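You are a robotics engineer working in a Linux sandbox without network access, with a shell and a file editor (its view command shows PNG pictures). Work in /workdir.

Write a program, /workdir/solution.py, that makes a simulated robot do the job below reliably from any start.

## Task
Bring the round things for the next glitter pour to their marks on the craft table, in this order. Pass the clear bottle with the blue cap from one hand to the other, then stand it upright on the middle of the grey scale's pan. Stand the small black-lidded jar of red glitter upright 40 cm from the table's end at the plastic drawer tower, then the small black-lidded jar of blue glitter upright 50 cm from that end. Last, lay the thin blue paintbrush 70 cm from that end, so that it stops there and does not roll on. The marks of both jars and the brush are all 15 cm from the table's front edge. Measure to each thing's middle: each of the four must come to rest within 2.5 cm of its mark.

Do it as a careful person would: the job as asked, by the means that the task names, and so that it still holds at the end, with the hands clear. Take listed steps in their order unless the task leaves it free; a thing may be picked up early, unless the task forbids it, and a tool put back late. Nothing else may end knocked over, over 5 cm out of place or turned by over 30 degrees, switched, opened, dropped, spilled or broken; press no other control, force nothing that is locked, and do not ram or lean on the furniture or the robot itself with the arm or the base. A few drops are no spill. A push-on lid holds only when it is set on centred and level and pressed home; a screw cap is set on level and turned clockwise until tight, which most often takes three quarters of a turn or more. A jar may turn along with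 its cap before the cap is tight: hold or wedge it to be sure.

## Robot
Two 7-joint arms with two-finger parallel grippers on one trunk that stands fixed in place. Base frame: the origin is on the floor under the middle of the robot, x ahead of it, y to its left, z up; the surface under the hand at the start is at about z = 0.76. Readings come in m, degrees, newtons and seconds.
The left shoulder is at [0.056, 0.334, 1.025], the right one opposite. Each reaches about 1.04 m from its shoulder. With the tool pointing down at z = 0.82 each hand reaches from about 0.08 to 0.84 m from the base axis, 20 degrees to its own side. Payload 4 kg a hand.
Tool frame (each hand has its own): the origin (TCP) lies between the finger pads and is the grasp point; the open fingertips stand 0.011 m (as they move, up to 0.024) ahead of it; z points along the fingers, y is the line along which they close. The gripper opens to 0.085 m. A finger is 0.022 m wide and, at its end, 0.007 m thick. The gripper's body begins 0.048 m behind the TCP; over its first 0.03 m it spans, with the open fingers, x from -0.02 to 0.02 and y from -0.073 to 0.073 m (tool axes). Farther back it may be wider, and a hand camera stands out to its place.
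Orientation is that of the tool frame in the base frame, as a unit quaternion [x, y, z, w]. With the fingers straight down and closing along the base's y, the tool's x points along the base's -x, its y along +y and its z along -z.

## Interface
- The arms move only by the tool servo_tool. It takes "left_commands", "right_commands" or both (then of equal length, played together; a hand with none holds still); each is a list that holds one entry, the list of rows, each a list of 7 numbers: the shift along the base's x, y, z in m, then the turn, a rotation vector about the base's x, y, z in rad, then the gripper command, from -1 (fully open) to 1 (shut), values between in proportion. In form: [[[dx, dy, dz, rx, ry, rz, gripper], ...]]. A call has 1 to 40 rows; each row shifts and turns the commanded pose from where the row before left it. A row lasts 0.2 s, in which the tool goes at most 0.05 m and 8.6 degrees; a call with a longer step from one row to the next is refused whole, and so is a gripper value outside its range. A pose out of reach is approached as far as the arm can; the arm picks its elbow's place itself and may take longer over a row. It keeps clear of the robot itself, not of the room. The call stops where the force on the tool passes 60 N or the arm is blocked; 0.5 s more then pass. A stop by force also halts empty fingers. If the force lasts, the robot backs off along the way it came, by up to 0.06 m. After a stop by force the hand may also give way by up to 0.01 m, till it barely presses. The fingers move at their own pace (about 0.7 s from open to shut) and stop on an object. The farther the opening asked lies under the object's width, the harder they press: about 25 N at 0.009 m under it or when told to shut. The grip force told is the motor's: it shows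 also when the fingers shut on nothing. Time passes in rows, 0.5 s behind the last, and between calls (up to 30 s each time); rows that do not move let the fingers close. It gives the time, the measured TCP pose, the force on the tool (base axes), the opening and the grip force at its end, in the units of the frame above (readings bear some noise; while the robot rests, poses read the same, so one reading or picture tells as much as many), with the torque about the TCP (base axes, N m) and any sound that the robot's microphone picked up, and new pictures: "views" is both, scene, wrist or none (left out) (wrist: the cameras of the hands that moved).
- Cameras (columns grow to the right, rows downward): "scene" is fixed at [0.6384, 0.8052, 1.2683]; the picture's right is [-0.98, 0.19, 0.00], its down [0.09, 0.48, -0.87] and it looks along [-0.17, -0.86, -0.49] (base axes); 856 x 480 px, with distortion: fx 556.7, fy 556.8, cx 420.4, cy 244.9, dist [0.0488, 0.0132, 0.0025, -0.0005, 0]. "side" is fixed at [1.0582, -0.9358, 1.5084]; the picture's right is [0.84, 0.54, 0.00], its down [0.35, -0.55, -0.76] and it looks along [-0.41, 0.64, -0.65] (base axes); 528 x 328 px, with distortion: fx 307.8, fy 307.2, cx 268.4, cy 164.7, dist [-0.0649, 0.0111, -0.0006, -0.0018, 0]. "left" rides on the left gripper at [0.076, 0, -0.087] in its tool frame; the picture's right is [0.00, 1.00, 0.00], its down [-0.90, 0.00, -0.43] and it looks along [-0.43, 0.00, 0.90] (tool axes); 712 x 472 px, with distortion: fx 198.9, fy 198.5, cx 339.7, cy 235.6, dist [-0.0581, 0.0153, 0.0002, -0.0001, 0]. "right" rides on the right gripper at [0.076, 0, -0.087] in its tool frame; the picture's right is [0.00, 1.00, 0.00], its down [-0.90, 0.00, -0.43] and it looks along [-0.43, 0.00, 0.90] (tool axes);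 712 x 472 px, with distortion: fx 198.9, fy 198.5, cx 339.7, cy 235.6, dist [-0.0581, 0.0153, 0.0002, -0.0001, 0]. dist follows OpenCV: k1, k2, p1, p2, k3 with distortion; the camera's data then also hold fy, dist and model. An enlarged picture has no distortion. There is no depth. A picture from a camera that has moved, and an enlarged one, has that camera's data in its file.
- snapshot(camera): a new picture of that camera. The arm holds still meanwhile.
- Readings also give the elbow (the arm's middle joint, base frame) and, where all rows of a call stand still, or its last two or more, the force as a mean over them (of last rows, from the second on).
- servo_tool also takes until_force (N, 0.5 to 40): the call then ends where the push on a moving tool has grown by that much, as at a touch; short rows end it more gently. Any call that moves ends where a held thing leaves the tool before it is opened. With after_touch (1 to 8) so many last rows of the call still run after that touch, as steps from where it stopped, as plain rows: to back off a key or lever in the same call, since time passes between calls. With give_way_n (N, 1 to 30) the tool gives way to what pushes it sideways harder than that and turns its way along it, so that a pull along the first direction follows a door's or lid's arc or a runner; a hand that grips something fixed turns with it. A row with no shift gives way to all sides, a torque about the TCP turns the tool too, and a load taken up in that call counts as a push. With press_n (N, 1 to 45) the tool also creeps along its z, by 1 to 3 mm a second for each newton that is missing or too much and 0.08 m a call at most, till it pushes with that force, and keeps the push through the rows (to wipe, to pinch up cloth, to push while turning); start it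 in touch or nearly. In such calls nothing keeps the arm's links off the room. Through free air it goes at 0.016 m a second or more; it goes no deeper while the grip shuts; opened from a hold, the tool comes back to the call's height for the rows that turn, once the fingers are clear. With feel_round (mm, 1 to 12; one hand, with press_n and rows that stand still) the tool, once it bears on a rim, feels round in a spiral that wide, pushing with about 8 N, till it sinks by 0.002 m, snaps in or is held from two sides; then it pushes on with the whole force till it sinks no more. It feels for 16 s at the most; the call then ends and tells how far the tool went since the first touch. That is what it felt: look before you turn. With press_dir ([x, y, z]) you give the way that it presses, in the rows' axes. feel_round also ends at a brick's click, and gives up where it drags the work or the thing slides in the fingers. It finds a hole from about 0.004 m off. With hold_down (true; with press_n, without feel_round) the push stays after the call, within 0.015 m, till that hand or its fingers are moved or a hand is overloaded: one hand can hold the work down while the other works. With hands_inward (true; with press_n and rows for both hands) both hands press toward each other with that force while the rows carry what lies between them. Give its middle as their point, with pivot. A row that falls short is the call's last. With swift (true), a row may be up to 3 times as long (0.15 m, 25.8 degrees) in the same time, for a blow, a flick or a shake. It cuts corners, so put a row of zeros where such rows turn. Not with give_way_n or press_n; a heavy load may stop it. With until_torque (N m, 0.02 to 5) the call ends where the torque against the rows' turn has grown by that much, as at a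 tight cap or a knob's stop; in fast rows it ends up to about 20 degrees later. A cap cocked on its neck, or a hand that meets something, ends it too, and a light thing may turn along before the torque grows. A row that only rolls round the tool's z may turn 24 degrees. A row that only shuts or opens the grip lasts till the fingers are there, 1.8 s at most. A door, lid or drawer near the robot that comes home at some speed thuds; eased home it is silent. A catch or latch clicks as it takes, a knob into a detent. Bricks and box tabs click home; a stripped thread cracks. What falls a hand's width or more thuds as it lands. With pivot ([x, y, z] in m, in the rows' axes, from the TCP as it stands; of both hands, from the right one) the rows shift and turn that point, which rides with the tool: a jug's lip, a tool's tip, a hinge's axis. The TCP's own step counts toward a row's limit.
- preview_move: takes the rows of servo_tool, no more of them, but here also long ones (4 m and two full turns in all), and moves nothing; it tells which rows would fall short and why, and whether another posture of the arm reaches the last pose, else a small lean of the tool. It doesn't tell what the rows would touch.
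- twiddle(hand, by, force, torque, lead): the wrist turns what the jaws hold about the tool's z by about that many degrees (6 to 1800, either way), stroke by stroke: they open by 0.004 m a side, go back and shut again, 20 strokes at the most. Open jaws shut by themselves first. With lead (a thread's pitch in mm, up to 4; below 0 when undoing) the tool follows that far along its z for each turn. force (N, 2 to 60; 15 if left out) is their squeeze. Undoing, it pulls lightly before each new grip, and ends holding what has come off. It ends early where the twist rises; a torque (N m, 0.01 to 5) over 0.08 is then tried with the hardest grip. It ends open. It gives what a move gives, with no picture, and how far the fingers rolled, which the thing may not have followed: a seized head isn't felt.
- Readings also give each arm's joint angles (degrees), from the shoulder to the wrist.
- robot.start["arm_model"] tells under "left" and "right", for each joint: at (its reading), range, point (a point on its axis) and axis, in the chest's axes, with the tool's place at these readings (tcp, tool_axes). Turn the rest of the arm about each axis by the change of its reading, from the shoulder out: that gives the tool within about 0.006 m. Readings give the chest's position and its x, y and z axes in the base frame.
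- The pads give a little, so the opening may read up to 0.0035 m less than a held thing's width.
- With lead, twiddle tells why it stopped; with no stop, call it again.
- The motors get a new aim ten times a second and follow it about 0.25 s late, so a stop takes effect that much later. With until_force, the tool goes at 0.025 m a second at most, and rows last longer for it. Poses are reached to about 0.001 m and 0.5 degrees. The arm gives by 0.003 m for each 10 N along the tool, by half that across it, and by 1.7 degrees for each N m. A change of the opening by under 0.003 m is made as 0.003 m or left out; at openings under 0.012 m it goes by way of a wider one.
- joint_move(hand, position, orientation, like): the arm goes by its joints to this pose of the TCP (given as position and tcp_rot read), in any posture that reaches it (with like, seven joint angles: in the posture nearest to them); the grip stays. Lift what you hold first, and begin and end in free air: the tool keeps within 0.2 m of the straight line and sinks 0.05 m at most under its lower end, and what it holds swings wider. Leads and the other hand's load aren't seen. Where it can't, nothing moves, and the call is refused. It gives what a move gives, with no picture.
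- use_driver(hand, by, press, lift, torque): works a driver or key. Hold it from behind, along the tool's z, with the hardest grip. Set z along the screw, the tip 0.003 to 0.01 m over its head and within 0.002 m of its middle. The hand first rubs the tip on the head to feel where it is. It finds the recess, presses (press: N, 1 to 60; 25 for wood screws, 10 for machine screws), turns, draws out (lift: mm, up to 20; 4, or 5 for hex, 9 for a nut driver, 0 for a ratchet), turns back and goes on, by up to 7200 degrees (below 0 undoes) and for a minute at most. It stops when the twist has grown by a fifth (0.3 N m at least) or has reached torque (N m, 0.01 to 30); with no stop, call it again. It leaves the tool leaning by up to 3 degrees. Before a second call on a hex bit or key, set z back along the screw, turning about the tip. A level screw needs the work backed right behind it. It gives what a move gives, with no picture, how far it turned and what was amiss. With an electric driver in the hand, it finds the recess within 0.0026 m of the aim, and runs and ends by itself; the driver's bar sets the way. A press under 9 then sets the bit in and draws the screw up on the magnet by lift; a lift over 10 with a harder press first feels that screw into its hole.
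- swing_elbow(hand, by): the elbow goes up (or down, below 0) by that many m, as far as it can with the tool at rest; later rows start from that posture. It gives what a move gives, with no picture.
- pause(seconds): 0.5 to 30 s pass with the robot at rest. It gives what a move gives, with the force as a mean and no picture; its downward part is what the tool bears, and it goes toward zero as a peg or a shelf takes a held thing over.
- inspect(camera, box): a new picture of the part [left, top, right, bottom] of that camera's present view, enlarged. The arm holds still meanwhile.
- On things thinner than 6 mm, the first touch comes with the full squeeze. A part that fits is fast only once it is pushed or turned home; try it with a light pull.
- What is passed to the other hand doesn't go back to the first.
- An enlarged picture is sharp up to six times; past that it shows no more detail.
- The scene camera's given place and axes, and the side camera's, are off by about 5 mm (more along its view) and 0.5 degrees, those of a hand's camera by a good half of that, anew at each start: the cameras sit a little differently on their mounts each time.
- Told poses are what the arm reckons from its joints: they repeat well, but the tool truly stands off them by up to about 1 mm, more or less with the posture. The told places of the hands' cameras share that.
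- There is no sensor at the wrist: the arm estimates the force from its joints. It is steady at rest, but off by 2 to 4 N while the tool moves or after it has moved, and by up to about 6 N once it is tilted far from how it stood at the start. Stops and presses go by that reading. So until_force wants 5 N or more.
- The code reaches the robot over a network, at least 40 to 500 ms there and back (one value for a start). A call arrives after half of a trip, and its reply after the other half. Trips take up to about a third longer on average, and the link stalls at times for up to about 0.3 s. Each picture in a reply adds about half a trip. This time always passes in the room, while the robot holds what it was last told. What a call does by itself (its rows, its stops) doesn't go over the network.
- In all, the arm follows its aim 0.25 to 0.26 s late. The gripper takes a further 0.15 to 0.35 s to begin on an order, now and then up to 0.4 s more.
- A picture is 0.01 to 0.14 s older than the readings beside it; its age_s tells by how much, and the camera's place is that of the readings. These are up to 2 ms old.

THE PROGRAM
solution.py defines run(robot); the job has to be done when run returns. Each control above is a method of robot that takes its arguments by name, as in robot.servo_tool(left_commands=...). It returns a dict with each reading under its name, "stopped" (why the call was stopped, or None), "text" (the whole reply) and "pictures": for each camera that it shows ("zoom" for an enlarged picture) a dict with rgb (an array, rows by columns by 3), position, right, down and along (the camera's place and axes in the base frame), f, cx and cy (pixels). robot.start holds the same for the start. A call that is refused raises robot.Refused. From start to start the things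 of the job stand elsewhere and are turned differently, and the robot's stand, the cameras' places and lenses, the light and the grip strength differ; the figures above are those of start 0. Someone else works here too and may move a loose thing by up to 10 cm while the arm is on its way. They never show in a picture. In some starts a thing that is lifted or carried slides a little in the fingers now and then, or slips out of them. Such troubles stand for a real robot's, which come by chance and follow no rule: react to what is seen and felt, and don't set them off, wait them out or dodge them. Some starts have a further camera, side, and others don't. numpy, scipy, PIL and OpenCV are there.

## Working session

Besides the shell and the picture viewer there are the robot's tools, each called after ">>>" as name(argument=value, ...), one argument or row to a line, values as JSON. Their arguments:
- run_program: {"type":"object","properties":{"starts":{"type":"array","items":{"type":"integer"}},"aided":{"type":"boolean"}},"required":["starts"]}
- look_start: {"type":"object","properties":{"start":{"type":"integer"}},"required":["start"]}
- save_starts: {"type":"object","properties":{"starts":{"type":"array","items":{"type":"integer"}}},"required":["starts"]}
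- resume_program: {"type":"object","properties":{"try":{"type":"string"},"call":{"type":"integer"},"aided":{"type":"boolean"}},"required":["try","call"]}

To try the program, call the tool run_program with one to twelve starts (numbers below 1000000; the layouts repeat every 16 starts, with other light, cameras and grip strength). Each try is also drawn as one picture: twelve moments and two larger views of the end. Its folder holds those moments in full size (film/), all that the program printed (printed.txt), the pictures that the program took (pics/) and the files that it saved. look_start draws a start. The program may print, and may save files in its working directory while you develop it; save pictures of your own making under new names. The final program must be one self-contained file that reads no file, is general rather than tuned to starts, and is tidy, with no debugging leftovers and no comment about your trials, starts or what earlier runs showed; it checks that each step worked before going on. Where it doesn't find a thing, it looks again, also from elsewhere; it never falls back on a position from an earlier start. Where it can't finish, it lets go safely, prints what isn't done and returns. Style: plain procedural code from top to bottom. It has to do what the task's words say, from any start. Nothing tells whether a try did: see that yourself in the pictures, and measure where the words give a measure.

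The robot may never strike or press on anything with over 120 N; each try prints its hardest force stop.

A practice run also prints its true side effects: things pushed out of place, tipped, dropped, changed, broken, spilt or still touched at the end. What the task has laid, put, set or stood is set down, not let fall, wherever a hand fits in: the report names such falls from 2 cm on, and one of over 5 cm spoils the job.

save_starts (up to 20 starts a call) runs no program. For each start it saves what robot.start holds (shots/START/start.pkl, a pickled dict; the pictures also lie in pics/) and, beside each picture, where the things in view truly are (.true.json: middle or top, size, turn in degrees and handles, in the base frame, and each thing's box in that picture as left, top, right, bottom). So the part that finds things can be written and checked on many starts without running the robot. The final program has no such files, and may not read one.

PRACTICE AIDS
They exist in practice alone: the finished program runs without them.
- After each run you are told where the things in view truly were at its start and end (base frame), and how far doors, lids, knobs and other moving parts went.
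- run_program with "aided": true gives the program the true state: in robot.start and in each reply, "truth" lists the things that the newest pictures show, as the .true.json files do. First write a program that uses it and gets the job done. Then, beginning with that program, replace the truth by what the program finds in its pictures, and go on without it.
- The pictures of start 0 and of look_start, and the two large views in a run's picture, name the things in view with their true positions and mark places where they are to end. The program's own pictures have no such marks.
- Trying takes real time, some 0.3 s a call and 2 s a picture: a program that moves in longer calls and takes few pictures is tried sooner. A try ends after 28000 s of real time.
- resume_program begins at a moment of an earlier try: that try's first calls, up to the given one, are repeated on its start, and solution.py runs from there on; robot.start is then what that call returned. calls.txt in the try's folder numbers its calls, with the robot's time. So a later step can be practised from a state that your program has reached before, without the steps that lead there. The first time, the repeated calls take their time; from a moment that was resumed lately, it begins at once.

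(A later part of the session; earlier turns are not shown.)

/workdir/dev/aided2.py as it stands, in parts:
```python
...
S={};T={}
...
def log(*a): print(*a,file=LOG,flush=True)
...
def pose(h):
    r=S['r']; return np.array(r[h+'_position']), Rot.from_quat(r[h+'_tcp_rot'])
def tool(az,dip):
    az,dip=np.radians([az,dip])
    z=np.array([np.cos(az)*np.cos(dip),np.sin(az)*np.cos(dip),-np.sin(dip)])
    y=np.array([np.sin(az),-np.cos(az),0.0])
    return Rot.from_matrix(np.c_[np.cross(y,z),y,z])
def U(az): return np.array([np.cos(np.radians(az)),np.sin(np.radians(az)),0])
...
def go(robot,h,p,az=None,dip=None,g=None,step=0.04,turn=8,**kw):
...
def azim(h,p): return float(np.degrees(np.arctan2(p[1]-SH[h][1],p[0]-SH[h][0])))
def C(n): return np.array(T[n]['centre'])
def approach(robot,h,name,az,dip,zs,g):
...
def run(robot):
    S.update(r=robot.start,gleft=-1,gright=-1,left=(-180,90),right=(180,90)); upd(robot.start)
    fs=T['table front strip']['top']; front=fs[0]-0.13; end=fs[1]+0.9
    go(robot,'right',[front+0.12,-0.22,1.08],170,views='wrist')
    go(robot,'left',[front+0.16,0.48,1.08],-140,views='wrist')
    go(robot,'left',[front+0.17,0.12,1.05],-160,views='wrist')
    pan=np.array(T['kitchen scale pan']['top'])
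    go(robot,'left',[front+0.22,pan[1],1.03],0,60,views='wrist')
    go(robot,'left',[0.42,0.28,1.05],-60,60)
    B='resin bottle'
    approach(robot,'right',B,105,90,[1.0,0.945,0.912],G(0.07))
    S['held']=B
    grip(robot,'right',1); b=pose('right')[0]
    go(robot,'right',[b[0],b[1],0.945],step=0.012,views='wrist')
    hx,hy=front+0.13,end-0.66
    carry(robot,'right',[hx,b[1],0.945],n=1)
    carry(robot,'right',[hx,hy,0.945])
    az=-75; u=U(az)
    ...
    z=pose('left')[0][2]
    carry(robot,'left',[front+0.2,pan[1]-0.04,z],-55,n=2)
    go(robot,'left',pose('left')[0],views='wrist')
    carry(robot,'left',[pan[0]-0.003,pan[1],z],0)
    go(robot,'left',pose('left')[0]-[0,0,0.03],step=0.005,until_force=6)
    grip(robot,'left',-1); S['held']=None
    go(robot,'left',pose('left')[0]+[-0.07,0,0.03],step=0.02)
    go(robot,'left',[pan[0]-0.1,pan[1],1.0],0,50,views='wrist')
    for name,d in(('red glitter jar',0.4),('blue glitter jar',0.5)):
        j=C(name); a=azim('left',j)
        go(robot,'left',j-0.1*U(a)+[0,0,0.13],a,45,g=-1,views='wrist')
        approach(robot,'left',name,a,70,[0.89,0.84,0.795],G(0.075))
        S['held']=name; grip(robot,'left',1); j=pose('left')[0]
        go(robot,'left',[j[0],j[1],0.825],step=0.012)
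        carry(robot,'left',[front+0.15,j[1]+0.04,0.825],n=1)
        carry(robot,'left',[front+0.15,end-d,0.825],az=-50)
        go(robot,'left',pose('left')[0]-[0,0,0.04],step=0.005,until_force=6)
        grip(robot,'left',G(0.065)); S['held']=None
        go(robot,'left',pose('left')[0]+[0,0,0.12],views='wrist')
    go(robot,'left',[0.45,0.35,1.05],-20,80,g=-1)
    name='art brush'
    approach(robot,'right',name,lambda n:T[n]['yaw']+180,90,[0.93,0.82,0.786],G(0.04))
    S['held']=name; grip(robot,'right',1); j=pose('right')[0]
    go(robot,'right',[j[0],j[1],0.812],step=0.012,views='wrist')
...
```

View /workdir/runs/005_start3/film.png

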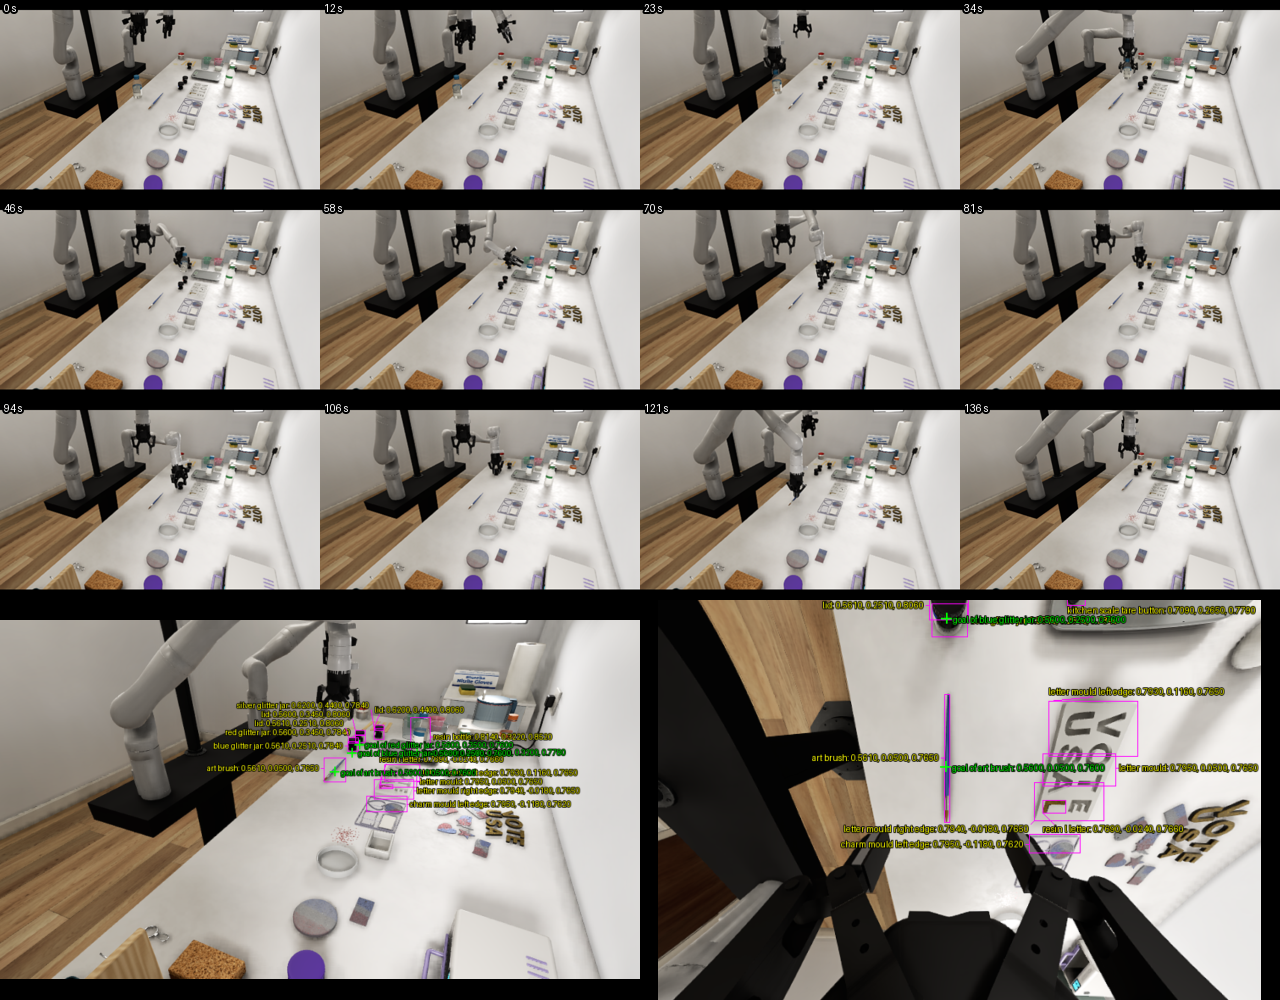

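```bash
cd /workdir; python3 - <<'E'
s=open('dev/aided2.py').read()
s=s.replace("def C(n):","""def posture(robot,h,p,az,dip):
    sg=-1 if h=='left' else 1; a=azim(h,p)
    like=[sg*a-20,40,-30,90,20,70,sg*(az-a)-15] if dip>35 else [-30,55,-28,125,65,-45,10]
    try: S['r']=robot.joint_move(hand=h,position=[float(v) for v in p],orientation=[float(v) for v in tool(az,dip).as_quat()],like=like)
    except robot.Refused as e: log('REFUSED',e); return
    S[h]=(az,dip); r=S['r']
    log(r['clock'],h,'JOINT',np.round(p,3),az,dip,'err',round(np.linalg.norm(pose(h)[0]-p)*1000),np.round(like),r[h+'_joint angles'],r['stopped'])
def C(n):""")
s=s.replace("""    go(robot,'left',[front+0.22,pan[1],1.03],0,60,views='wrist')
    go(robot,'left',[0.42,0.28,1.05],-60,60)
""","""    go(robot,'left',[pan[0]-0.1,pan[1],1.03],-130,90,views='wrist')
    posture(robot,'left',[0.47,0.25,1.08],-75,20)
""")
s=s.replace("""    for name,d in((""","""    go(robot,'left',[0.52,0.2,1.08],0,50)
    posture(robot,'left',[0.55,0.15,1.08],-20,70)
    for name,d in((""")
s=s.replace("j-0.1*U(a)+[0,0,0.13],a,45,","j-0.1*U(a)+[0,0,0.13],a,55,")
s=s.replace("0.825],az=-50)","0.825],az=-30)")
open('dev/aided2.py','w').write(s)
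E
cp dev/aided2.py solution.py
```

```text
(no output)
```

>>> run_program(
  starts=[7,8,9,10,11,12,13,14,15],
  aided=true,
)

```text
start 7: the program ran to its end; ended at 159 s after 73 calls; force stops 0; side effects: none; picture: runs/006_start7/film.png
truly, at the start (base frame, m): resin bottle middle [0.529, -0.243, 0.834], turned -86.0 degrees; kitchen scale pan top [0.713, 0.27, 0.778], turned -90.0 degrees; red glitter jar middle [0.57, 0.08, 0.784], turned -90.0 degrees; table front strip top [0.44, -0.2, 0.76], turned -90.0 degrees; blue glitter jar middle [0.57, -0.03, 0.784], turned -90.0 degrees; art brush middle [0.47, -0.265, 0.765], turned -90.0 degrees; lid middle [0.529, -0.243, 0.903], turned -86.0 degrees; lid middle [0.52, 0.39, 0.806], turned -90.0 degrees; kitchen scale tare button middle [0.609, 0.215, 0.779], slid to -0.0 (shut 0.0, open 0.002); lid middle [0.57, 0.08, 0.806], turned -90.0 degrees; silver glitter jar middle [0.52, 0.39, 0.784], turned -90.0 degrees; kitchen scale middle [0.695, 0.27, 0.769], turned -90.0 degrees; lid middle [0.57, -0.03, 0.806], turned -90.0 degrees; mixing cup middle [0.65, 0.45, 0.803], turned -90.0 degrees; letter mould left edge middle [0.693, 0.066, 0.765], turned to 0.0 degrees (shut 0.0, open 80.0); stir stick middle [0.498, 0.532, 0.761], turned -92.0 degrees
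truly, at the end (base frame, m): resin bottle middle [0.712, 0.27, 0.852], turned -15.0 degrees; kitchen scale pan top [0.713, 0.27, 0.778], turned -90.0 degrees; red glitter jar middle [0.46, 0.299, 0.784], turned -94.0 degrees; table front strip top [0.44, -0.2, 0.76], turned -90.0 degrees; blue glitter jar middle [0.462, 0.198, 0.784], turned -82.0 degrees; art brush middle [0.464, -0.202, 0.765], turned -90.0 degrees; lid middle [0.46, 0.299, 0.806], turned -94.0 degrees; lid middle [0.462, 0.198, 0.806], turned -82.0 degrees; lid middle [0.52, 0.39, 0.806], turned -90.0 degrees; silver glitter jar middle [0.52, 0.39, 0.784], turned -90.0 degrees; resin l letter middle [0.669, -0.074, 0.766], turned -90.0 degrees; lid middle [0.712, 0.27, 0.921], turned -15.0 degrees; letter mould middle [0.695, 0.0, 0.765], turned -90.0 degrees; letter mould left edge middle [0.693, 0.066, 0.765], turned to 0.0 degrees (shut 0.0, open 80.0); letter mould right edge middle [0.694, -0.068, 0.765], turned to 0.0 degrees (shut 0.0, open 80.0); kitchen scale tare button middle [0.609, 0.215, 0.779], slid to -0.0 (shut 0.0, open 0.002)
truly, parts that move: kitchen scale tare button slides from 0 (shut) to 2 (open) mm: -0 at the start, -0 to -0 on the way, -0 at the end; letter mould left edge turns from 0 (shut) to 80 (open) degrees: 0 at the start, 0 to 0 on the way, 0 at the end; timer dial turns from 0 (shut) to 355 (open) degrees: 0 at the start, 0 to 0 on the way, 0 at the end; charm mould left edge turns from 0 (shut) to 80 (open) degrees: 0 at the start, 0 to 0 on the way, 0 at the end; charm mould right edge turns from 0 (shut) to 80 (open) degrees: -0 at the start, -0 to -0 on the way, -0 at the end; letter mould right edge turns from 0 (shut) to 80 (open) degrees: 0 at the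 start, 0 to 0 on the way, 0 at the end

start 8: the program ran to its end; ended at 137 s after 76 calls; force stops 0; side effects: none; picture: runs/006_start8/film.png
truly, at the start (base frame, m): resin bottle middle [0.444, -0.067, 0.834], turned 17.0 degrees; kitchen scale pan top [0.813, 0.27, 0.778], turned -90.0 degrees; red glitter jar middle [0.67, 0.08, 0.784], turned -90.0 degrees; table front strip top [0.54, -0.2, 0.76], turned -90.0 degrees; blue glitter jar middle [0.67, -0.03, 0.784], turned -90.0 degrees; art brush middle [0.539, -0.245, 0.765], turned -90.0 degrees; lid middle [0.444, -0.067, 0.903], turned 17.0 degrees; lid middle [0.62, 0.39, 0.806], turned -90.0 degrees; lid middle [0.67, 0.08, 0.806], turned -90.0 degrees; silver glitter jar middle [0.62, 0.39, 0.784], turned -90.0 degrees; kitchen scale tare button middle [0.709, 0.215, 0.779], slid to -0.0 (shut 0.0, open 0.002); lid middle [0.67, -0.03, 0.806], turned -90.0 degrees; kitchen scale middle [0.795, 0.27, 0.769], turned -90.0 degrees; stir stick middle [0.534, 0.532, 0.761], turned -94.0 degrees; mixing cup middle [0.75, 0.45, 0.803], turned -90.0 degrees; stir stick middle [0.566, 0.54, 0.761], turned -89.0 degrees
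truly, at the end (base frame, m): resin bottle middle [0.814, 0.27, 0.852], turned 92.0 degrees; kitchen scale pan top [0.813, 0.27, 0.778], turned -90.0 degrees; red glitter jar middle [0.56, 0.301, 0.784], turned -98.0 degrees; table front strip top [0.54, -0.2, 0.76], turned -90.0 degrees; blue glitter jar middle [0.561, 0.2, 0.784], turned -89.0 degrees; art brush middle [0.559, 0.0, 0.765], turned -90.0 degrees; lid middle [0.561, 0.2, 0.806], turned -89.0 degrees; lid middle [0.56, 0.301, 0.806], turned -98.0 degrees; resin l letter middle [0.769, -0.073, 0.766], turned -90.0 degrees; lid middle [0.62, 0.39, 0.806], turned -90.0 degrees; letter mould middle [0.795, 0.0, 0.765], turned -90.0 degrees; letter mould left edge middle [0.793, 0.066, 0.765], turned to 0.0 degrees (shut 0.0, open 80.0); letter mould right edge middle [0.794, -0.068, 0.765], turned to 0.0 degrees (shut 0.0, open 80.0); silver glitter jar middle [0.62, 0.39, 0.784], turned -90.0 degrees; kitchen scale tare button middle [0.709, 0.215, 0.779], slid to -0.0 (shut 0.0, open 0.002); stir stick middle [0.534, 0.532, 0.761], turned -94.0 degrees
truly, parts that move: kitchen scale tare button slides from 0 (shut) to 2 (open) mm: -0 at the start, -0 to -0 on the way, -0 at the end; charm mould left edge turns from 0 (shut) to 80 (open) degrees: 0 at the start, 0 to 0 on the way, 0 at the end; charm mould right edge turns from 0 (shut) to 80 (open) degrees: -0 at the start, -0 to -0 on the way, -0 at the end; timer dial turns from 0 (shut) to 355 (open) degrees: 0 at the start, 0 to 0 on the way, 0 at the end; letter mould left edge turns from 0 (shut) to 80 (open) degrees: 0 at the start, 0 to 0 on the way, 0 at the end; letter mould right edge turns from 0 (shut) to 80 (open) degrees: 0 at the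 start, 0 to 0 on the way, 0 at the end

start 9: the program ran to its end; ended at 140 s after 76 calls; force stops 0; side effects: none; picture: runs/006_start9/film.png
truly, at the start (base frame, m): resin bottle middle [0.591, -0.119, 0.834], turned -32.0 degrees; kitchen scale pan top [0.813, 0.22, 0.778], turned -90.0 degrees; red glitter jar middle [0.67, 0.03, 0.784], turned -90.0 degrees; table front strip top [0.54, -0.25, 0.76], turned -90.0 degrees; blue glitter jar middle [0.67, -0.08, 0.784], turned -90.0 degrees; art brush middle [0.594, -0.291, 0.765], turned -90.0 degrees; lid middle [0.591, -0.119, 0.903], turned -32.0 degrees; lid middle [0.62, 0.34, 0.806], turned -90.0 degrees; silver glitter jar middle [0.62, 0.34, 0.784], turned -90.0 degrees; kitchen scale tare button middle [0.709, 0.165, 0.779], slid to -0.0 (shut 0.0, open 0.002); lid middle [0.67, 0.03, 0.806], turned -90.0 degrees; lid middle [0.67, -0.08, 0.806], turned -90.0 degrees; stir stick middle [0.534, 0.482, 0.761], turned -94.0 degrees; mixing cup middle [0.75, 0.4, 0.803], turned -90.0 degrees; stir stick middle [0.566, 0.49, 0.761], turned -89.0 degrees; stir stick middle [0.598, 0.482, 0.761], turned -92.0 degrees
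truly, at the end (base frame, m): resin bottle middle [0.815, 0.22, 0.852], turned 44.0 degrees; kitchen scale pan top [0.813, 0.22, 0.778], turned -90.0 degrees; red glitter jar middle [0.56, 0.25, 0.784], turned -94.0 degrees; table front strip top [0.54, -0.25, 0.76], turned -90.0 degrees; blue glitter jar middle [0.561, 0.15, 0.784], turned -86.0 degrees; art brush middle [0.559, -0.049, 0.765], turned -90.0 degrees; lid middle [0.561, 0.15, 0.806], turned -86.0 degrees; lid middle [0.56, 0.25, 0.806], turned -94.0 degrees; resin l letter middle [0.769, -0.124, 0.766], turned -90.0 degrees; lid middle [0.62, 0.34, 0.806], turned -90.0 degrees; letter mould middle [0.795, -0.05, 0.765], turned -90.0 degrees; letter mould left edge middle [0.793, 0.016, 0.765], turned to 0.0 degrees (shut 0.0, open 80.0); letter mould right edge middle [0.794, -0.118, 0.765], turned to 0.0 degrees (shut 0.0, open 80.0); silver glitter jar middle [0.62, 0.34, 0.784], turned -90.0 degrees; kitchen scale tare button middle [0.709, 0.165, 0.779], slid to -0.0 (shut 0.0, open 0.002); stir stick middle [0.534, 0.482, 0.761], turned -94.0 degrees
truly, parts that move: kitchen scale tare button slides from 0 (shut) to 2 (open) mm: -0 at the start, -0 to -0 on the way, -0 at the end; timer dial turns from 0 (shut) to 355 (open) degrees: 0 at the start, 0 to 0 on the way, 0 at the end; letter mould left edge turns from 0 (shut) to 80 (open) degrees: 0 at the start, 0 to 0 on the way, 0 at the end; charm mould left edge turns from 0 (shut) to 80 (open) degrees: 0 at the start, 0 to 0 on the way, 0 at the end; letter mould right edge turns from 0 (shut) to 80 (open) degrees: 0 at the start, 0 to 0 on the way, 0 at the end; charm mould right edge turns from 0 (shut) to 80 (open) degrees: -0 at the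 start, -0 to -0 on the way, -0 at the end

start 10: the program ran to its end; ended at 144 s after 73 calls; force stops 0; side effects: none; picture: runs/006_start10/film.png
truly, at the start (base frame, m): resin bottle middle [0.579, -0.1, 0.834], turned -98.0 degrees; kitchen scale pan top [0.763, 0.27, 0.778], turned -90.0 degrees; red glitter jar middle [0.62, 0.08, 0.784], turned -90.0 degrees; table front strip top [0.49, -0.2, 0.76], turned -90.0 degrees; blue glitter jar middle [0.62, -0.03, 0.784], turned -90.0 degrees; art brush middle [0.467, -0.241, 0.765], turned -90.0 degrees; lid middle [0.579, -0.1, 0.903], turned -98.0 degrees; lid middle [0.62, -0.03, 0.806], turned -90.0 degrees; lid middle [0.62, 0.08, 0.806], turned -90.0 degrees; lid middle [0.57, 0.39, 0.806], turned -90.0 degrees; kitchen scale tare button middle [0.659, 0.215, 0.779], slid to -0.0 (shut 0.0, open 0.002); silver glitter jar middle [0.57, 0.39, 0.784], turned -90.0 degrees; resin l letter middle [0.719, -0.074, 0.766], turned -90.0 degrees
truly, at the end (base frame, m): resin bottle middle [0.764, 0.27, 0.852], turned -22.0 degrees; kitchen scale pan top [0.763, 0.27, 0.778], turned -90.0 degrees; red glitter jar middle [0.51, 0.3, 0.784], turned -95.0 degrees; table front strip top [0.49, -0.2, 0.76], turned -90.0 degrees; blue glitter jar middle [0.511, 0.2, 0.784], turned -87.0 degrees; art brush middle [0.51, 0.0, 0.765], turned -90.0 degrees; lid middle [0.51, 0.3, 0.806], turned -95.0 degrees; lid middle [0.511, 0.2, 0.806], turned -87.0 degrees; lid middle [0.57, 0.39, 0.806], turned -90.0 degrees; resin l letter middle [0.719, -0.074, 0.766], turned -90.0 degrees; silver glitter jar middle [0.57, 0.39, 0.784], turned -90.0 degrees; letter mould middle [0.745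, 0.0, 0.765], turned -90.0 degrees; letter mould left edge middle [0.743, 0.066, 0.765], turned to 0.0 degrees (shut 0.0, open 80.0); letter mould right edge middle [0.744, -0.068, 0.765], turned to 0.0 degrees (shut 0.0, open 80.0); kitchen scale tare button middle [0.659, 0.215, 0.779], slid to -0.0 (shut 0.0, open 0.002); stir stick middle [0.484, 0.532, 0.761], turned -94.0 degrees
truly, parts that move: kitchen scale tare button slides from 0 (shut) to 2 (open) mm: -0 at the start, -0 to -0 on the way, -0 at the end; charm mould left edge turns from 0 (shut) to 80 (open) degrees: 0 at the start, 0 to 0 on the way, 0 at the end; charm mould right edge turns from 0 (shut) to 80 (open) degrees: -0 at the start, -0 to -0 on the way, -0 at the end; timer dial turns from 0 (shut) to 355 (open) degrees: 0 at the start, 0 to 0 on the way, 0 at the end; letter mould left edge turns from 0 (shut) to 80 (open) degrees: 0 at the start, 0 to 0 on the way, 0 at the end; letter mould right edge turns from 0 (shut) to 80 (open) degrees: 0 at the start, 0 to 0 on the way, 0 at the end

start 11: the program ran to its end; ended at 143 s after 73 calls; force stops 0; side effects: none; picture: runs/006_start11/film.png
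truly, at the start (base frame, m): resin bottle middle [0.55, -0.264, 0.834], turned 141.0 degrees; kitchen scale pan top [0.763, 0.22, 0.778], turned -90.0 degrees; red glitter jar middle [0.62, 0.03, 0.784], turned -90.0 degrees; table front strip top [0.49, -0.25, 0.76], turned -90.0 degrees; blue glitter jar middle [0.62, -0.08, 0.784], turned -90.0 degrees; art brush middle [0.48, -0.31, 0.765], turned -90.0 degrees; lid middle [0.55, -0.264, 0.903], turned 141.0 degrees; lid middle [0.62, -0.08, 0.806], turned -90.0 degrees; lid middle [0.57, 0.34, 0.806], turned -90.0 degrees; lid middle [0.62, 0.03, 0.806], turned -90.0 degrees; resin l letter middle [0.719, -0.124, 0.766], turned -90.0 degrees; silver glitter jar middle [0.57, 0.34, 0.784], turned -90.0 degrees; charm mould left edge middle [0.745, -0.218, 0.762], turned to 0.0 degrees (shut 0.0, open 80.0); letter mould right edge middle [0.744, -0.118, 0.765], turned to 0.0 degrees (shut 0.0, open 80.0); charm mould middle [0.745, -0.28, 0.764], turned -90.0 degrees; round flag charm middle [0.772, -0.238, 0.765], turned -90.0 degrees
truly, at the end (base frame, m): resin bottle middle [0.766, 0.22, 0.852], turned -141.0 degrees; kitchen scale pan top [0.763, 0.22, 0.778], turned -90.0 degrees; red glitter jar middle [0.511, 0.25, 0.784], turned -91.0 degrees; table front strip top [0.49, -0.25, 0.76], turned -90.0 degrees; blue glitter jar middle [0.51, 0.151, 0.784], turned -84.0 degrees; art brush middle [0.51, -0.049, 0.765], turned -90.0 degrees; lid middle [0.51, 0.151, 0.806], turned -84.0 degrees; lid middle [0.511, 0.25, 0.806], turned -91.0 degrees; lid middle [0.57, 0.34, 0.806], turned -90.0 degrees; resin l letter middle [0.719, -0.124, 0.766], turned -90.0 degrees; silver glitter jar middle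 [0.57, 0.34, 0.784], turned -90.0 degrees; letter mould middle [0.745, -0.05, 0.765], turned -90.0 degrees; letter mould left edge middle [0.743, 0.016, 0.765], turned to 0.0 degrees (shut 0.0, open 80.0); letter mould right edge middle [0.744, -0.118, 0.765], turned to 0.0 degrees (shut 0.0, open 80.0); stir stick middle [0.484, 0.482, 0.761], turned -94.0 degrees; kitchen scale tare button middle [0.659, 0.165, 0.779], slid to -0.0 (shut 0.0, open 0.002)
truly, parts that move: charm mould left edge turns from 0 (shut) to 80 (open) degrees: 0 at the start, 0 to 0 on the way, 0 at the end; letter mould right edge turns from 0 (shut) to 80 (open) degrees: 0 at the start, 0 to 0 on the way, 0 at the end; kitchen scale tare button slides from 0 (shut) to 2 (open) mm: -0 at the start, -0 to -0 on the way, -0 at the end; timer dial turns from 0 (shut) to 355 (open) degrees: 0 at the start, 0 to 0 on the way, 0 at the end; letter mould left edge turns from 0 (shut) to 80 (open) degrees: 0 at the start, 0 to 0 on the way, 0 at the end; charm mould right edge turns from 0 (shut) to 80 (open) degrees: -0 at the start, -0 to -0 on the way, -0 at the end

start 12: the program crashed; ended at 25 s after 7 calls; force stops 0; side effects: none; picture: runs/006_start12/film.png
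truly, at the start (base frame, m): resin bottle middle [0.659, -0.169, 0.834], turned 87.0 degrees; kitchen scale pan top [0.813, 0.22, 0.778], turned -90.0 degrees; red glitter jar middle [0.67, 0.03, 0.784], turned -90.0 degrees; table front strip top [0.54, -0.25, 0.76], turned -90.0 degrees; blue glitter jar middle [0.67, -0.08, 0.784], turned -90.0 degrees; art brush middle [0.576, -0.314, 0.765], turned -90.0 degrees; lid middle [0.62, 0.34, 0.806], turned -90.0 degrees; silver glitter jar middle [0.62, 0.34, 0.784], turned -90.0 degrees; lid middle [0.67, 0.03, 0.806], turned -90.0 degrees; kitchen scale tare button middle [0.709, 0.165, 0.779], slid to -0.0 (shut 0.0, open 0.002); kitchen scale middle [0.795, 0.22, 0.769], turned -90.0 degrees; lid middle [0.67, -0.08, 0.806], turned -90.0 degrees; mixing cup middle [0.75, 0.4, 0.803], turned -90.0 degrees; stir stick middle [0.534, 0.482, 0.761], turned -94.0 degrees; stir stick middle [0.598, 0.482, 0.761], turned -92.0 degrees; stir stick middle [0.566, 0.49, 0.761], turned -89.0 degrees
truly, at the end (base frame, m): resin bottle middle [0.659, -0.169, 0.834], turned 87.0 degrees; kitchen scale pan top [0.813, 0.22, 0.778], turned -90.0 degrees; red glitter jar middle [0.67, 0.03, 0.784], turned -90.0 degrees; table front strip top [0.54, -0.25, 0.76], turned -90.0 degrees; blue glitter jar middle [0.67, -0.08, 0.784], turned -90.0 degrees; art brush middle [0.576, -0.314, 0.765], turned -90.0 degrees; lid middle [0.659, -0.169, 0.903], turned 87.0 degrees; lid middle [0.67, -0.08, 0.806], turned -90.0 degrees; lid middle [0.62, 0.34, 0.806], turned -90.0 degrees; silver glitter jar middle [0.62, 0.34, 0.784], turned -90.0 degrees; lid middle [0.67, 0.03, 0.806], turned -90.0 degrees; resin l letter middle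 [0.769, -0.124, 0.766], turned -90.0 degrees; charm mould left edge middle [0.795, -0.218, 0.762], turned to 0.0 degrees (shut 0.0, open 80.0); charm mould middle [0.795, -0.28, 0.764], turned -90.0 degrees; letter mould right edge middle [0.794, -0.118, 0.765], turned to 0.0 degrees (shut 0.0, open 80.0); kitchen scale tare button middle [0.709, 0.165, 0.779], slid to -0.0 (shut 0.0, open 0.002)
truly, parts that move: kitchen scale tare button slides from 0 (shut) to 2 (open) mm: -0 at the start, -0 to -0 on the way, -0 at the end; timer dial turns from 0 (shut) to 355 (open) degrees: 0 at the start, 0 to 0 on the way, 0 at the end; letter mould left edge turns from 0 (shut) to 80 (open) degrees: 0 at the start, 0 to 0 on the way, 0 at the end; charm mould left edge turns from 0 (shut) to 80 (open) degrees: 0 at the start, 0 to 0 on the way, 0 at the end; letter mould right edge turns from 0 (shut) to 80 (open) degrees: 0 at the start, 0 to 0 on the way, 0 at the end
Traceback (most recent call last):
  File "solution.py", line 81, in run
    approach(robot,'right',B,105,90,[1.0,0.945,0.912],G(0.07))
    ~~~~~~~~^^^^^^^^^^^^^^^^^^^^^^^^^^^^^^^^^^^^^^^^^^^^^^^^^^
  File "solution.py", line 67, in approach
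    go(robot,h,[b[0],b[1],z],a,dip,g=g,views='wrist',step=0.04 if z==zs[0] else 0.02)
    ~~^^^^^^^^^^^^^^^^^^^^^^^^^^^^^^^^^^^^^^^^^^^^^^^^^^^^^^^^^^^^^^^^^^^^^^^^^^^^^^^
  File "solution.py", line 37, in go
    S['r']=robot.servo_tool(**{h+'_commands':[rows[i:i+40]]},**kw)
           ~~~~~~~~~~~~~~~~^^^^^^^^^^^^^^^^^^^^^^^^^^^^^^^^^^^^^^^
Refused: row 1 steps farther than a row can; nothing moved

start 13: the program ran to its end; ended at 145 s after 73 calls; force stops 0; side effects: none; picture: runs/006_start13/film.png
truly, at the start (base frame, m): resin bottle middle [0.566, -0.327, 0.834], turned -66.0 degrees; kitchen scale pan top [0.713, 0.27, 0.778], turned -90.0 degrees; red glitter jar middle [0.57, 0.08, 0.784], turned -90.0 degrees; table front strip top [0.44, -0.2, 0.76], turned -90.0 degrees; blue glitter jar middle [0.57, -0.03, 0.784], turned -90.0 degrees; art brush middle [0.411, -0.265, 0.765], turned -90.0 degrees; lid middle [0.566, -0.327, 0.903], turned -66.0 degrees; lid middle [0.57, 0.08, 0.806], turned -90.0 degrees; kitchen scale tare button middle [0.609, 0.215, 0.779], slid to -0.0 (shut 0.0, open 0.002); lid middle [0.52, 0.39, 0.806], turned -90.0 degrees; lid middle [0.57, -0.03, 0.806], turned -90.0 degrees; silver glitter jar middle [0.52, 0.39, 0.784], turned -90.0 degrees; kitchen scale middle [0.695, 0.27, 0.769], turned -90.0 degrees; charm mould middle [0.695, -0.23, 0.764], turned -90.0 degrees; charm mould left edge middle [0.695, -0.168, 0.762], turned to 0.0 degrees (shut 0.0, open 80.0); charm mould right edge middle [0.695, -0.293, 0.762], turned to -0.0 degrees (shut 0.0, open 80.0)
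truly, at the end (base frame, m): resin bottle middle [0.713, 0.27, 0.852], turned 10.0 degrees; kitchen scale pan top [0.713, 0.27, 0.778], turned -90.0 degrees; red glitter jar middle [0.459, 0.301, 0.784], turned -94.0 degrees; table front strip top [0.44, -0.2, 0.76], turned -90.0 degrees; blue glitter jar middle [0.461, 0.199, 0.784], turned -85.0 degrees; art brush middle [0.46, 0.001, 0.765], turned -90.0 degrees; lid middle [0.459, 0.301, 0.806], turned -94.0 degrees; lid middle [0.461, 0.199, 0.806], turned -85.0 degrees; lid middle [0.52, 0.39, 0.806], turned -90.0 degrees; silver glitter jar middle [0.52, 0.39, 0.784], turned -90.0 degrees; resin l letter middle [0.669, -0.073, 0.766], turned -90.0 degrees; lid middle [0.713, 0.27, 0.921], turned 10.0 degrees; letter mould middle [0.695, 0.0, 0.765], turned -90.0 degrees; letter mould left edge middle [0.693, 0.066, 0.765], turned to 0.0 degrees (shut 0.0, open 80.0); letter mould right edge middle [0.694, -0.068, 0.765], turned to 0.0 degrees (shut 0.0, open 80.0); kitchen scale tare button middle [0.609, 0.215, 0.779], slid to -0.0 (shut 0.0, open 0.002)
truly, parts that move: kitchen scale tare button slides from 0 (shut) to 2 (open) mm: -0 at the start, -0 to -0 on the way, -0 at the end; charm mould left edge turns from 0 (shut) to 80 (open) degrees: 0 at the start, 0 to 0 on the way, 0 at the end; charm mould right edge turns from 0 (shut) to 80 (open) degrees: -0 at the start, -0 to -0 on the way, -0 at the end; letter mould left edge turns from 0 (shut) to 80 (open) degrees: 0 at the start, 0 to 0 on the way, 0 at the end; timer dial turns from 0 (shut) to 355 (open) degrees: 0 at the start, 0 to 0 on the way, 0 at the end; letter mould right edge turns from 0 (shut) to 80 (open) degrees: 0 at the start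, 0 to 0 on the way, 0 at the end

start 14: the program crashed; ended at 24 s after 7 calls; force stops 0; side effects: none; picture: runs/006_start14/film.png
truly, at the start (base frame, m): resin bottle middle [0.657, -0.158, 0.834], turned 23.0 degrees; kitchen scale pan top [0.813, 0.32, 0.778], turned -90.0 degrees; red glitter jar middle [0.67, 0.13, 0.784], turned -90.0 degrees; table front strip top [0.54, -0.15, 0.76], turned -90.0 degrees; blue glitter jar middle [0.67, 0.02, 0.784], turned -90.0 degrees; art brush middle [0.558, -0.225, 0.765], turned -90.0 degrees; lid middle [0.62, 0.44, 0.806], turned -90.0 degrees; silver glitter jar middle [0.62, 0.44, 0.784], turned -90.0 degrees; silver key clip middle [0.505, -0.761, 0.762], turned -90.0 degrees; brass key clip middle [0.495, -0.806, 0.762], turned -90.0 degrees; kitchen scale tare button middle [0.709, 0.265, 0.779], slid to -0.0 (shut 0.0, open 0.002); oval flag charm middle [0.632, -0.891, 0.912], turned -90.0 degrees; stir stick middle [0.534, 0.582, 0.761], turned -94.0 degrees; lid middle [0.67, 0.13, 0.806], turned -90.0 degrees; stir stick middle [0.566, 0.59, 0.761], turned -89.0 degrees; stir stick middle [0.598, 0.582, 0.761], turned -92.0 degrees
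truly, at the end (base frame, m): resin bottle middle [0.657, -0.158, 0.834], turned 23.0 degrees; kitchen scale pan top [0.813, 0.32, 0.778], turned -90.0 degrees; red glitter jar middle [0.67, 0.13, 0.784], turned -90.0 degrees; table front strip top [0.54, -0.15, 0.76], turned -90.0 degrees; blue glitter jar middle [0.67, 0.02, 0.784], turned -90.0 degrees; art brush middle [0.558, -0.225, 0.765], turned -90.0 degrees; lid middle [0.657, -0.158, 0.903], turned 23.0 degrees; lid middle [0.67, 0.02, 0.806], turned -90.0 degrees; lid middle [0.67, 0.13, 0.806], turned -90.0 degrees; lid middle [0.62, 0.44, 0.806], turned -90.0 degrees; charm mould middle [0.795, -0.18, 0.764], turned -90.0 degrees; charm mould right edge middle [0.795, -0.243, 0.762], turned to -0.0 degrees (shut 0.0, open 80.0); kitchen scale tare button middle [0.709, 0.265, 0.779], slid to -0.0 (shut 0.0, open 0.002); silver glitter jar middle [0.62, 0.44, 0.784], turned -90.0 degrees; charm mould left edge middle [0.795, -0.118, 0.762], turned to 0.0 degrees (shut 0.0, open 80.0); white resin blank middle [0.823, -0.218, 0.765], turned -90.0 degrees
truly, parts that move: kitchen scale tare button slides from 0 (shut) to 2 (open) mm: -0 at the start, -0 to -0 on the way, -0 at the end; timer dial turns from 0 (shut) to 355 (open) degrees: 0 at the start, 0 to 0 on the way, 0 at the end; letter mould left edge turns from 0 (shut) to 80 (open) degrees: 0 at the start, 0 to 0 on the way, 0 at the end; charm mould right edge turns from 0 (shut) to 80 (open) degrees: -0 at the start, -0 to -0 on the way, -0 at the end; charm mould left edge turns from 0 (shut) to 80 (open) degrees: 0 at the start, 0 to 0 on the way, 0 at the end
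Traceback (most recent call last):
  File "solution.py", line 81, in run
    approach(robot,'right',B,105,90,[1.0,0.945,0.912],G(0.07))
    ~~~~~~~~^^^^^^^^^^^^^^^^^^^^^^^^^^^^^^^^^^^^^^^^^^^^^^^^^^
  File "solution.py", line 67, in approach
    go(robot,h,[b[0],b[1],z],a,dip,g=g,views='wrist',step=0.04 if z==zs[0] else 0.02)
    ~~^^^^^^^^^^^^^^^^^^^^^^^^^^^^^^^^^^^^^^^^^^^^^^^^^^^^^^^^^^^^^^^^^^^^^^^^^^^^^^^
  File "solution.py", line 37, in go
    S['r']=robot.servo_tool(**{h+'_commands':[rows[i:i+40]]},**kw)
           ~~~~~~~~~~~~~~~~^^^^^^^^^^^^^^^^^^^^^^^^^^^^^^^^^^^^^^^
Refused: row 1 steps farther than a row can; nothing moved

start 15: the program ran to its end; ended at 132 s after 73 calls; force stops 0; side effects: none; picture: runs/006_start15/film.png
truly, at the start (base frame, m): resin bottle middle [0.394, -0.067, 0.834], turned -20.0 degrees; kitchen scale pan top [0.763, 0.32, 0.778], turned -90.0 degrees; red glitter jar middle [0.62, 0.13, 0.784], turned -90.0 degrees; table front strip top [0.49, -0.15, 0.76], turned -90.0 degrees; blue glitter jar middle [0.62, 0.02, 0.784], turned -90.0 degrees; art brush middle [0.539, -0.227, 0.765], turned -90.0 degrees; lid middle [0.394, -0.067, 0.903], turned -20.0 degrees; lid middle [0.57, 0.44, 0.806], turned -90.0 degrees; lid middle [0.62, 0.13, 0.806], turned -90.0 degrees; kitchen scale tare button middle [0.659, 0.265, 0.779], slid to -0.0 (shut 0.0, open 0.002); silver glitter jar middle [0.57, 0.44, 0.784], turned -90.0 degrees; lid middle [0.62, 0.02, 0.806], turned -90.0 degrees; kitchen scale middle [0.745, 0.32, 0.769], turned -90.0 degrees; mixing cup middle [0.7, 0.5, 0.803], turned -90.0 degrees; resin l letter middle [0.719, -0.024, 0.766], turned -90.0 degrees; letter mould left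 edge middle [0.743, 0.116, 0.765], turned to 0.0 degrees (shut 0.0, open 80.0)
truly, at the end (base frame, m): resin bottle middle [0.764, 0.321, 0.852], turned 52.0 degrees; kitchen scale pan top [0.763, 0.32, 0.778], turned -90.0 degrees; red glitter jar middle [0.509, 0.351, 0.784], turned -100.0 degrees; table front strip top [0.49, -0.15, 0.76], turned -90.0 degrees; blue glitter jar middle [0.51, 0.251, 0.784], turned -90.0 degrees; art brush middle [0.509, 0.051, 0.765], turned -90.0 degrees; lid middle [0.509, 0.351, 0.806], turned -100.0 degrees; lid middle [0.51, 0.251, 0.806], turned -90.0 degrees; lid middle [0.57, 0.44, 0.806], turned -90.0 degrees; resin l letter middle [0.719, -0.024, 0.766], turned -90.0 degrees; silver glitter jar middle [0.57, 0.44, 0.784], turned -90.0 degrees; letter mould middle [0.745, 0.05, 0.765], turned -90.0 degrees; letter mould left edge middle [0.743, 0.116, 0.765], turned to 0.0 degrees (shut 0.0, open 80.0); letter mould right edge middle [0.744, -0.018, 0.765], turned to 0.0 degrees (shut 0.0, open 80.0); kitchen scale tare button middle [0.659, 0.265, 0.779], slid to -0.0 (shut 0.0, open 0.002); lid middle [0.764, 0.321, 0.921], turned 52.0 degrees
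truly, parts that move: kitchen scale tare button slides from 0 (shut) to 2 (open) mm: -0 at the start, -0 to -0 on the way, -0 at the end; letter mould left edge turns from 0 (shut) to 80 (open) degrees: 0 at the start, 0 to 0 on the way, 0 at the end; charm mould right edge turns from 0 (shut) to 80 (open) degrees: -0 at the start, -0 to -0 on the way, -0 at the end; timer dial turns from 0 (shut) to 355 (open) degrees: 0 at the start, 0 to 0 on the way, 0 at the end; letter mould right edge turns from 0 (shut) to 80 (open) degrees: 0 at the start, 0 to 0 on the way, 0 at the end; charm mould left edge turns from 0 (shut) to 80 (open) degrees: 0 at the start, 0 to 0 on the way, 0 at the end
```

```bash
cd /workdir; grep -E "MOVED|REFUSED|FAIL" runs/006_*/log.txt | cut -c1-170; echo; sed -n 1,8p runs/006_start12/log.txt | cut -c1-330; echo; grep -E "JOINT" runs/006_*/log.txt | cut -c9-170; echo; grep -E "REL" runs/006_start7/log.txt | sed -E 's/j \[.*F/F/' | cut -c1-200 | awk 'NR>20'
```

```text
runs/006_start8/log.txt:MOVED art brush [0.539, -0.245, 0.765] [0.529, -0.187, 0.765] -90.0 -91.0 0
runs/006_start8/log.txt:MOVED art brush [0.529, -0.187, 0.765] [0.522, -0.15, 0.765] -91.0 -91.0 0
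runs/006_start9/log.txt:MOVED art brush [0.594, -0.291, 0.765] [0.611, -0.312, 0.765] -90.0 -89.0 0
runs/006_start9/log.txt:MOVED art brush [0.611, -0.312, 0.765] [0.634, -0.342, 0.765] -89.0 -85.0 0

3.7 right [ 0.53 -0.22  1.08] 170 90 err 1 0 j [  50   35   72   72  -33   95 -175] F [-1.0, 0.5, -1.3] w 0.0853   
6.1 left [0.57 0.48 1.08] -140 90 err 1 0 j [-32  34 -31  57  17  93 146] F [0.4, 0.5, 0.6] w 0.0853   
8.8 left [0.58 0.12 1.05] -160 90 err 1 1 j [  8  40 -35  54  22  92 125] F [1.7, 0.0, 2.2] w 0.0853   
11.1 left [0.713 0.22  1.03 ] -130 90 err 1 1 j [  7  60 -25  12  23 108 118] F [0.6, 2.5, 1.0] w 0.0853   
23.1 left JOINT [0.47 0.25 1.08] -75 20 err 0 [-30  55 -28 125  65 -45  10] [-26.9, 23.7, 5.7, 112.0, 114.1, -88.6, -41.2] None
24.6 right [ 0.659 -0.169  1.   ] 105 90 err 121 49 j [  48   60  110   68  -67  117 -175] F [-0.3, 0.0, 0.4] w 0.0704   ['right hand out of reach, approached as far as the arm can: row 3 (row 3: joint 6, 7 at its end (1 is at the shoulder); short by 0.014 m and 6.0 degrees)']

_start10/log.txt:21.8 left JOINT [0.47 0.25 1.08] -75 20 err 1 [-30  55 -28 125  65 -45  10] [-27.2, 23.7, 5.3, 111.8, 114.4, -88.4, -41.6] None
_start10/log.txt:75.0 left JOINT [0.55 0.15 1.08] -20 70 err 1 [  0.  40. -30.  90.  20.  70. -15.] [-9.8, 19.6, -42.1, 85.2, 18.0, 60.8, -14.5] None
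_start11/log.txt:19.0 left JOINT [0.47 0.25 1.08] -75 20 err 1 [-30  55 -28 125  65 -45  10] [-27.5, 23.6, 4.8, 111.8, 114.4, -88.2, -41.5] None
_start11/log.txt:73.0 left JOINT [0.55 0.15 1.08] -20 70 err 0 [  0.  40. -30.  90.  20.  70. -15.] [-10.4, 19.7, -42.9, 85.2, 18.4, 60.9, -14.9] None
_start12/log.txt:23.1 left JOINT [0.47 0.25 1.08] -75 20 err 0 [-30  55 -28 125  65 -45  10] [-26.9, 23.7, 5.7, 112.0, 114.1, -88.6, -41.2] None
_start13/log.txt:22.1 left JOINT [0.47 0.25 1.08] -75 20 err 0 [-30  55 -28 125  65 -45  10] [-27.7, 24.0, 4.5, 111.5, 114.5, -88.5, -41.7] None
_start13/log.txt:77.2 left JOINT [0.55 0.15 1.08] -20 70 err 1 [  0.  40. -30.  90.  20.  70. -15.] [-10.0, 19.8, -42.7, 85.1, 18.7, 61.1, -15.1] None
_start14/log.txt:21.4 left JOINT [0.47 0.25 1.08] -75 20 err 0 [-30  55 -28 125  65 -45  10] [-26.2, 23.7, 6.6, 111.8, 114.1, -88.9, -41.5] None
_start15/log.txt:24.3 left JOINT [0.47 0.25 1.08] -75 20 err 1 [-30  55 -28 125  65 -45  10] [-25.2, 23.6, 7.8, 111.9, 113.9, -89.3, -41.3] None
_start15/log.txt:71.1 left JOINT [0.55 0.15 1.08] -20 70 err 1 [  0.  40. -30.  90.  20.  70. -15.] [-9.8, 19.5, -42.0, 85.2, 18.2, 60.9, -14.4] None
_start7/log.txt:23.2 left JOINT [0.47 0.25 1.08] -75 20 err 1 [-30  55 -28 125  65 -45  10] [-26.8, 23.6, 5.8, 111.7, 114.4, -88.6, -41.7] None
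_start7/log.txt:82.7 left JOINT [0.55 0.15 1.08] -20 70 err 1 [  0.  40. -30.  90.  20.  70. -15.] [-9.9, 19.9, -42.8, 85.0, 19.1, 61.2, -15.1] None
_start8/log.txt:20.7 left JOINT [0.47 0.25 1.08] -75 20 err 0 [-30  55 -28 125  65 -45  10] [-27.3, 23.6, 5.1, 111.7, 114.5, -88.3, -41.7] None
_start8/log.txt:70.1 left JOINT [0.55 0.15 1.08] -20 70 err 1 [  0.  40. -30.  90.  20.  70. -15.] [-9.7, 19.4, -41.8, 85.4, 18.1, 60.6, -14.8] None
_start9/log.txt:20.9 left JOINT [0.47 0.25 1.08] -75 20 err 0 [-30  55 -28 125  65 -45  10] [-27.0, 23.6, 5.6, 112.1, 114.1, -88.4, -41.1] None
_start9/log.txt:72.8 left JOINT [0.55 0.15 1.08] -20 70 err 0 [  0.  40. -30.  90.  20.  70. -15.] [-10.5, 20.0, -43.4, 85.0, 19.0, 61.2, -15.4] None

68.0 left grip 0.0851 0.1 REL resin bottle [16  0 -5] tilt 0 yaw -15.0
93.5 left grip 0.0387 23.0 REL red glitter jar [-4  1 10] tilt 0 yaw -90.0
95.0 left [0.57  0.08  0.825] -26 70 err 0 0 F [2.5, 0.4, -0.4] w 0.0387 REL red glitter jar [-4  1 14] tilt 1 yaw -90.0  
97.0 left [0.46  0.12  0.825] -26 70 err 1 0 F [1.2, -0.3, 0.5] w 0.0387 REL red glitter jar [-5  1 14] tilt 1 yaw -90.0  
98.5 left [0.46  0.181 0.825] -28 70 err 1 0 F [1.2, -0.3, -2.2] w 0.0387 REL red glitter jar [-4  1 13] tilt 0 yaw -92.0  
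100.0 left [0.46  0.24  0.825] -29 70 err 1 0 F [-0.1, -0.9, -1.0] w 0.0387 REL red glitter jar [-4  1 13] tilt 1 yaw -93.0  
101.6 left [0.46  0.3   0.825] -30 70 err 0 0 F [0.5, -0.2, -0.8] w 0.0387 REL red glitter jar [-4  1 14] tilt 1 yaw -94.0  
104.2 left [0.46  0.3   0.785] -30 70 err 13 0 F [0.3, -0.3, 1.5] w 0.0387 REL red glitter jar [-4  1 14] tilt 1 yaw -94.0 stopped in row 8 (left hand): the force on the tool changed by as much as was
105.8 left grip 0.0653 0.0 REL red glitter jar [-4  1 14] tilt 0 yaw -94.0
117.8 left grip 0.0387 22.9 REL blue glitter jar [-4  1 11] tilt 0 yaw -90.0
119.3 left [ 0.57  -0.03   0.825] -35 70 err 1 0 F [0.8, -0.9, -1.4] w 0.0387 REL blue glitter jar [-3  1 11] tilt 0 yaw -91.0  
121.4 left [0.46  0.01  0.825] -35 70 err 1 0 F [1.3, 0.2, -0.4] w 0.0387 REL blue glitter jar [-4  1 11] tilt 0 yaw -90.0  
122.9 left [0.461 0.073 0.825] -34 70 err 1 0 F [0.5, -0.4, -0.4] w 0.0387 REL blue glitter jar [-4  1 10] tilt 0 yaw -89.0  
124.5 left [0.46  0.137 0.825] -32 70 err 1 0 F [1.6, -2.0, -0.5] w 0.0387 REL blue glitter jar [-3  0 10] tilt 0 yaw -87.0  
125.9 left [0.46  0.2   0.825] -30 70 err 1 0 F [1.5, -1.0, -1.2] w 0.0387 REL blue glitter jar [-2  1 11] tilt 3 yaw -82.0  
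128.6 left [0.46  0.2   0.785] -30 70 err 11 0 F [1.9, -0.4, -0.5] w 0.0387 REL blue glitter jar [-2  1 11] tilt 3 yaw -82.0 stopped in row 8 (left hand): the force on the tool changed by as much as w
130.3 left grip 0.0656 0.2 REL blue glitter jar [-2  0 12] tilt 0 yaw -82.0
142.1 right grip 0.0083 22.7 REL art brush [ 0  0 22] tilt 1 yaw -90.0
143.6 right [ 0.47  -0.265  0.812] 90 90 err 1 0 F [0.8, -1.1, -0.5] w 0.0083 REL art brush [ 0  0 21] tilt 1 yaw -89.0  
145.6 right [ 0.467 -0.199  0.811] 90 90 err 1 0 F [0.1, 0.3, -0.3] w 0.0 REL art brush [-3 -4 47] tilt 36 yaw -90.0 stopped in row 3 (right hand): the held thing left the tool; the commanded pose is 
147.1 right [ 0.465 -0.132  0.812] 90 90 err 1 0 F [0.4, 0.0, 0.8] w 0.0 REL art brush [-69  -1  46] tilt 36 yaw -90.0  
148.6 right [ 0.462 -0.066  0.812] 90 90 err 1 0 F [0.2, -0.4, -0.1] w 0.0 REL art brush [-137    1   47] tilt 36 yaw -90.0  
150.2 right [0.46  0.    0.812] 90 90 err 1 0 F [1.6, 0.2, -0.5] w 0.0 REL art brush [-201    5   47] tilt 36 yaw -90.0  
153.0 right [ 0.459 -0.001  0.777] 90 90 err 7 0 F [0.6, -0.8, 1.4] w 0.0 REL art brush [-201    4   19] tilt 36 yaw -90.0 stopped in row 9 (right hand): the force on the tool changed by as much as wa
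154.7 right grip 0.0198 0.0 REL art brush [-202    4   19] tilt 36 yaw -90.0
```

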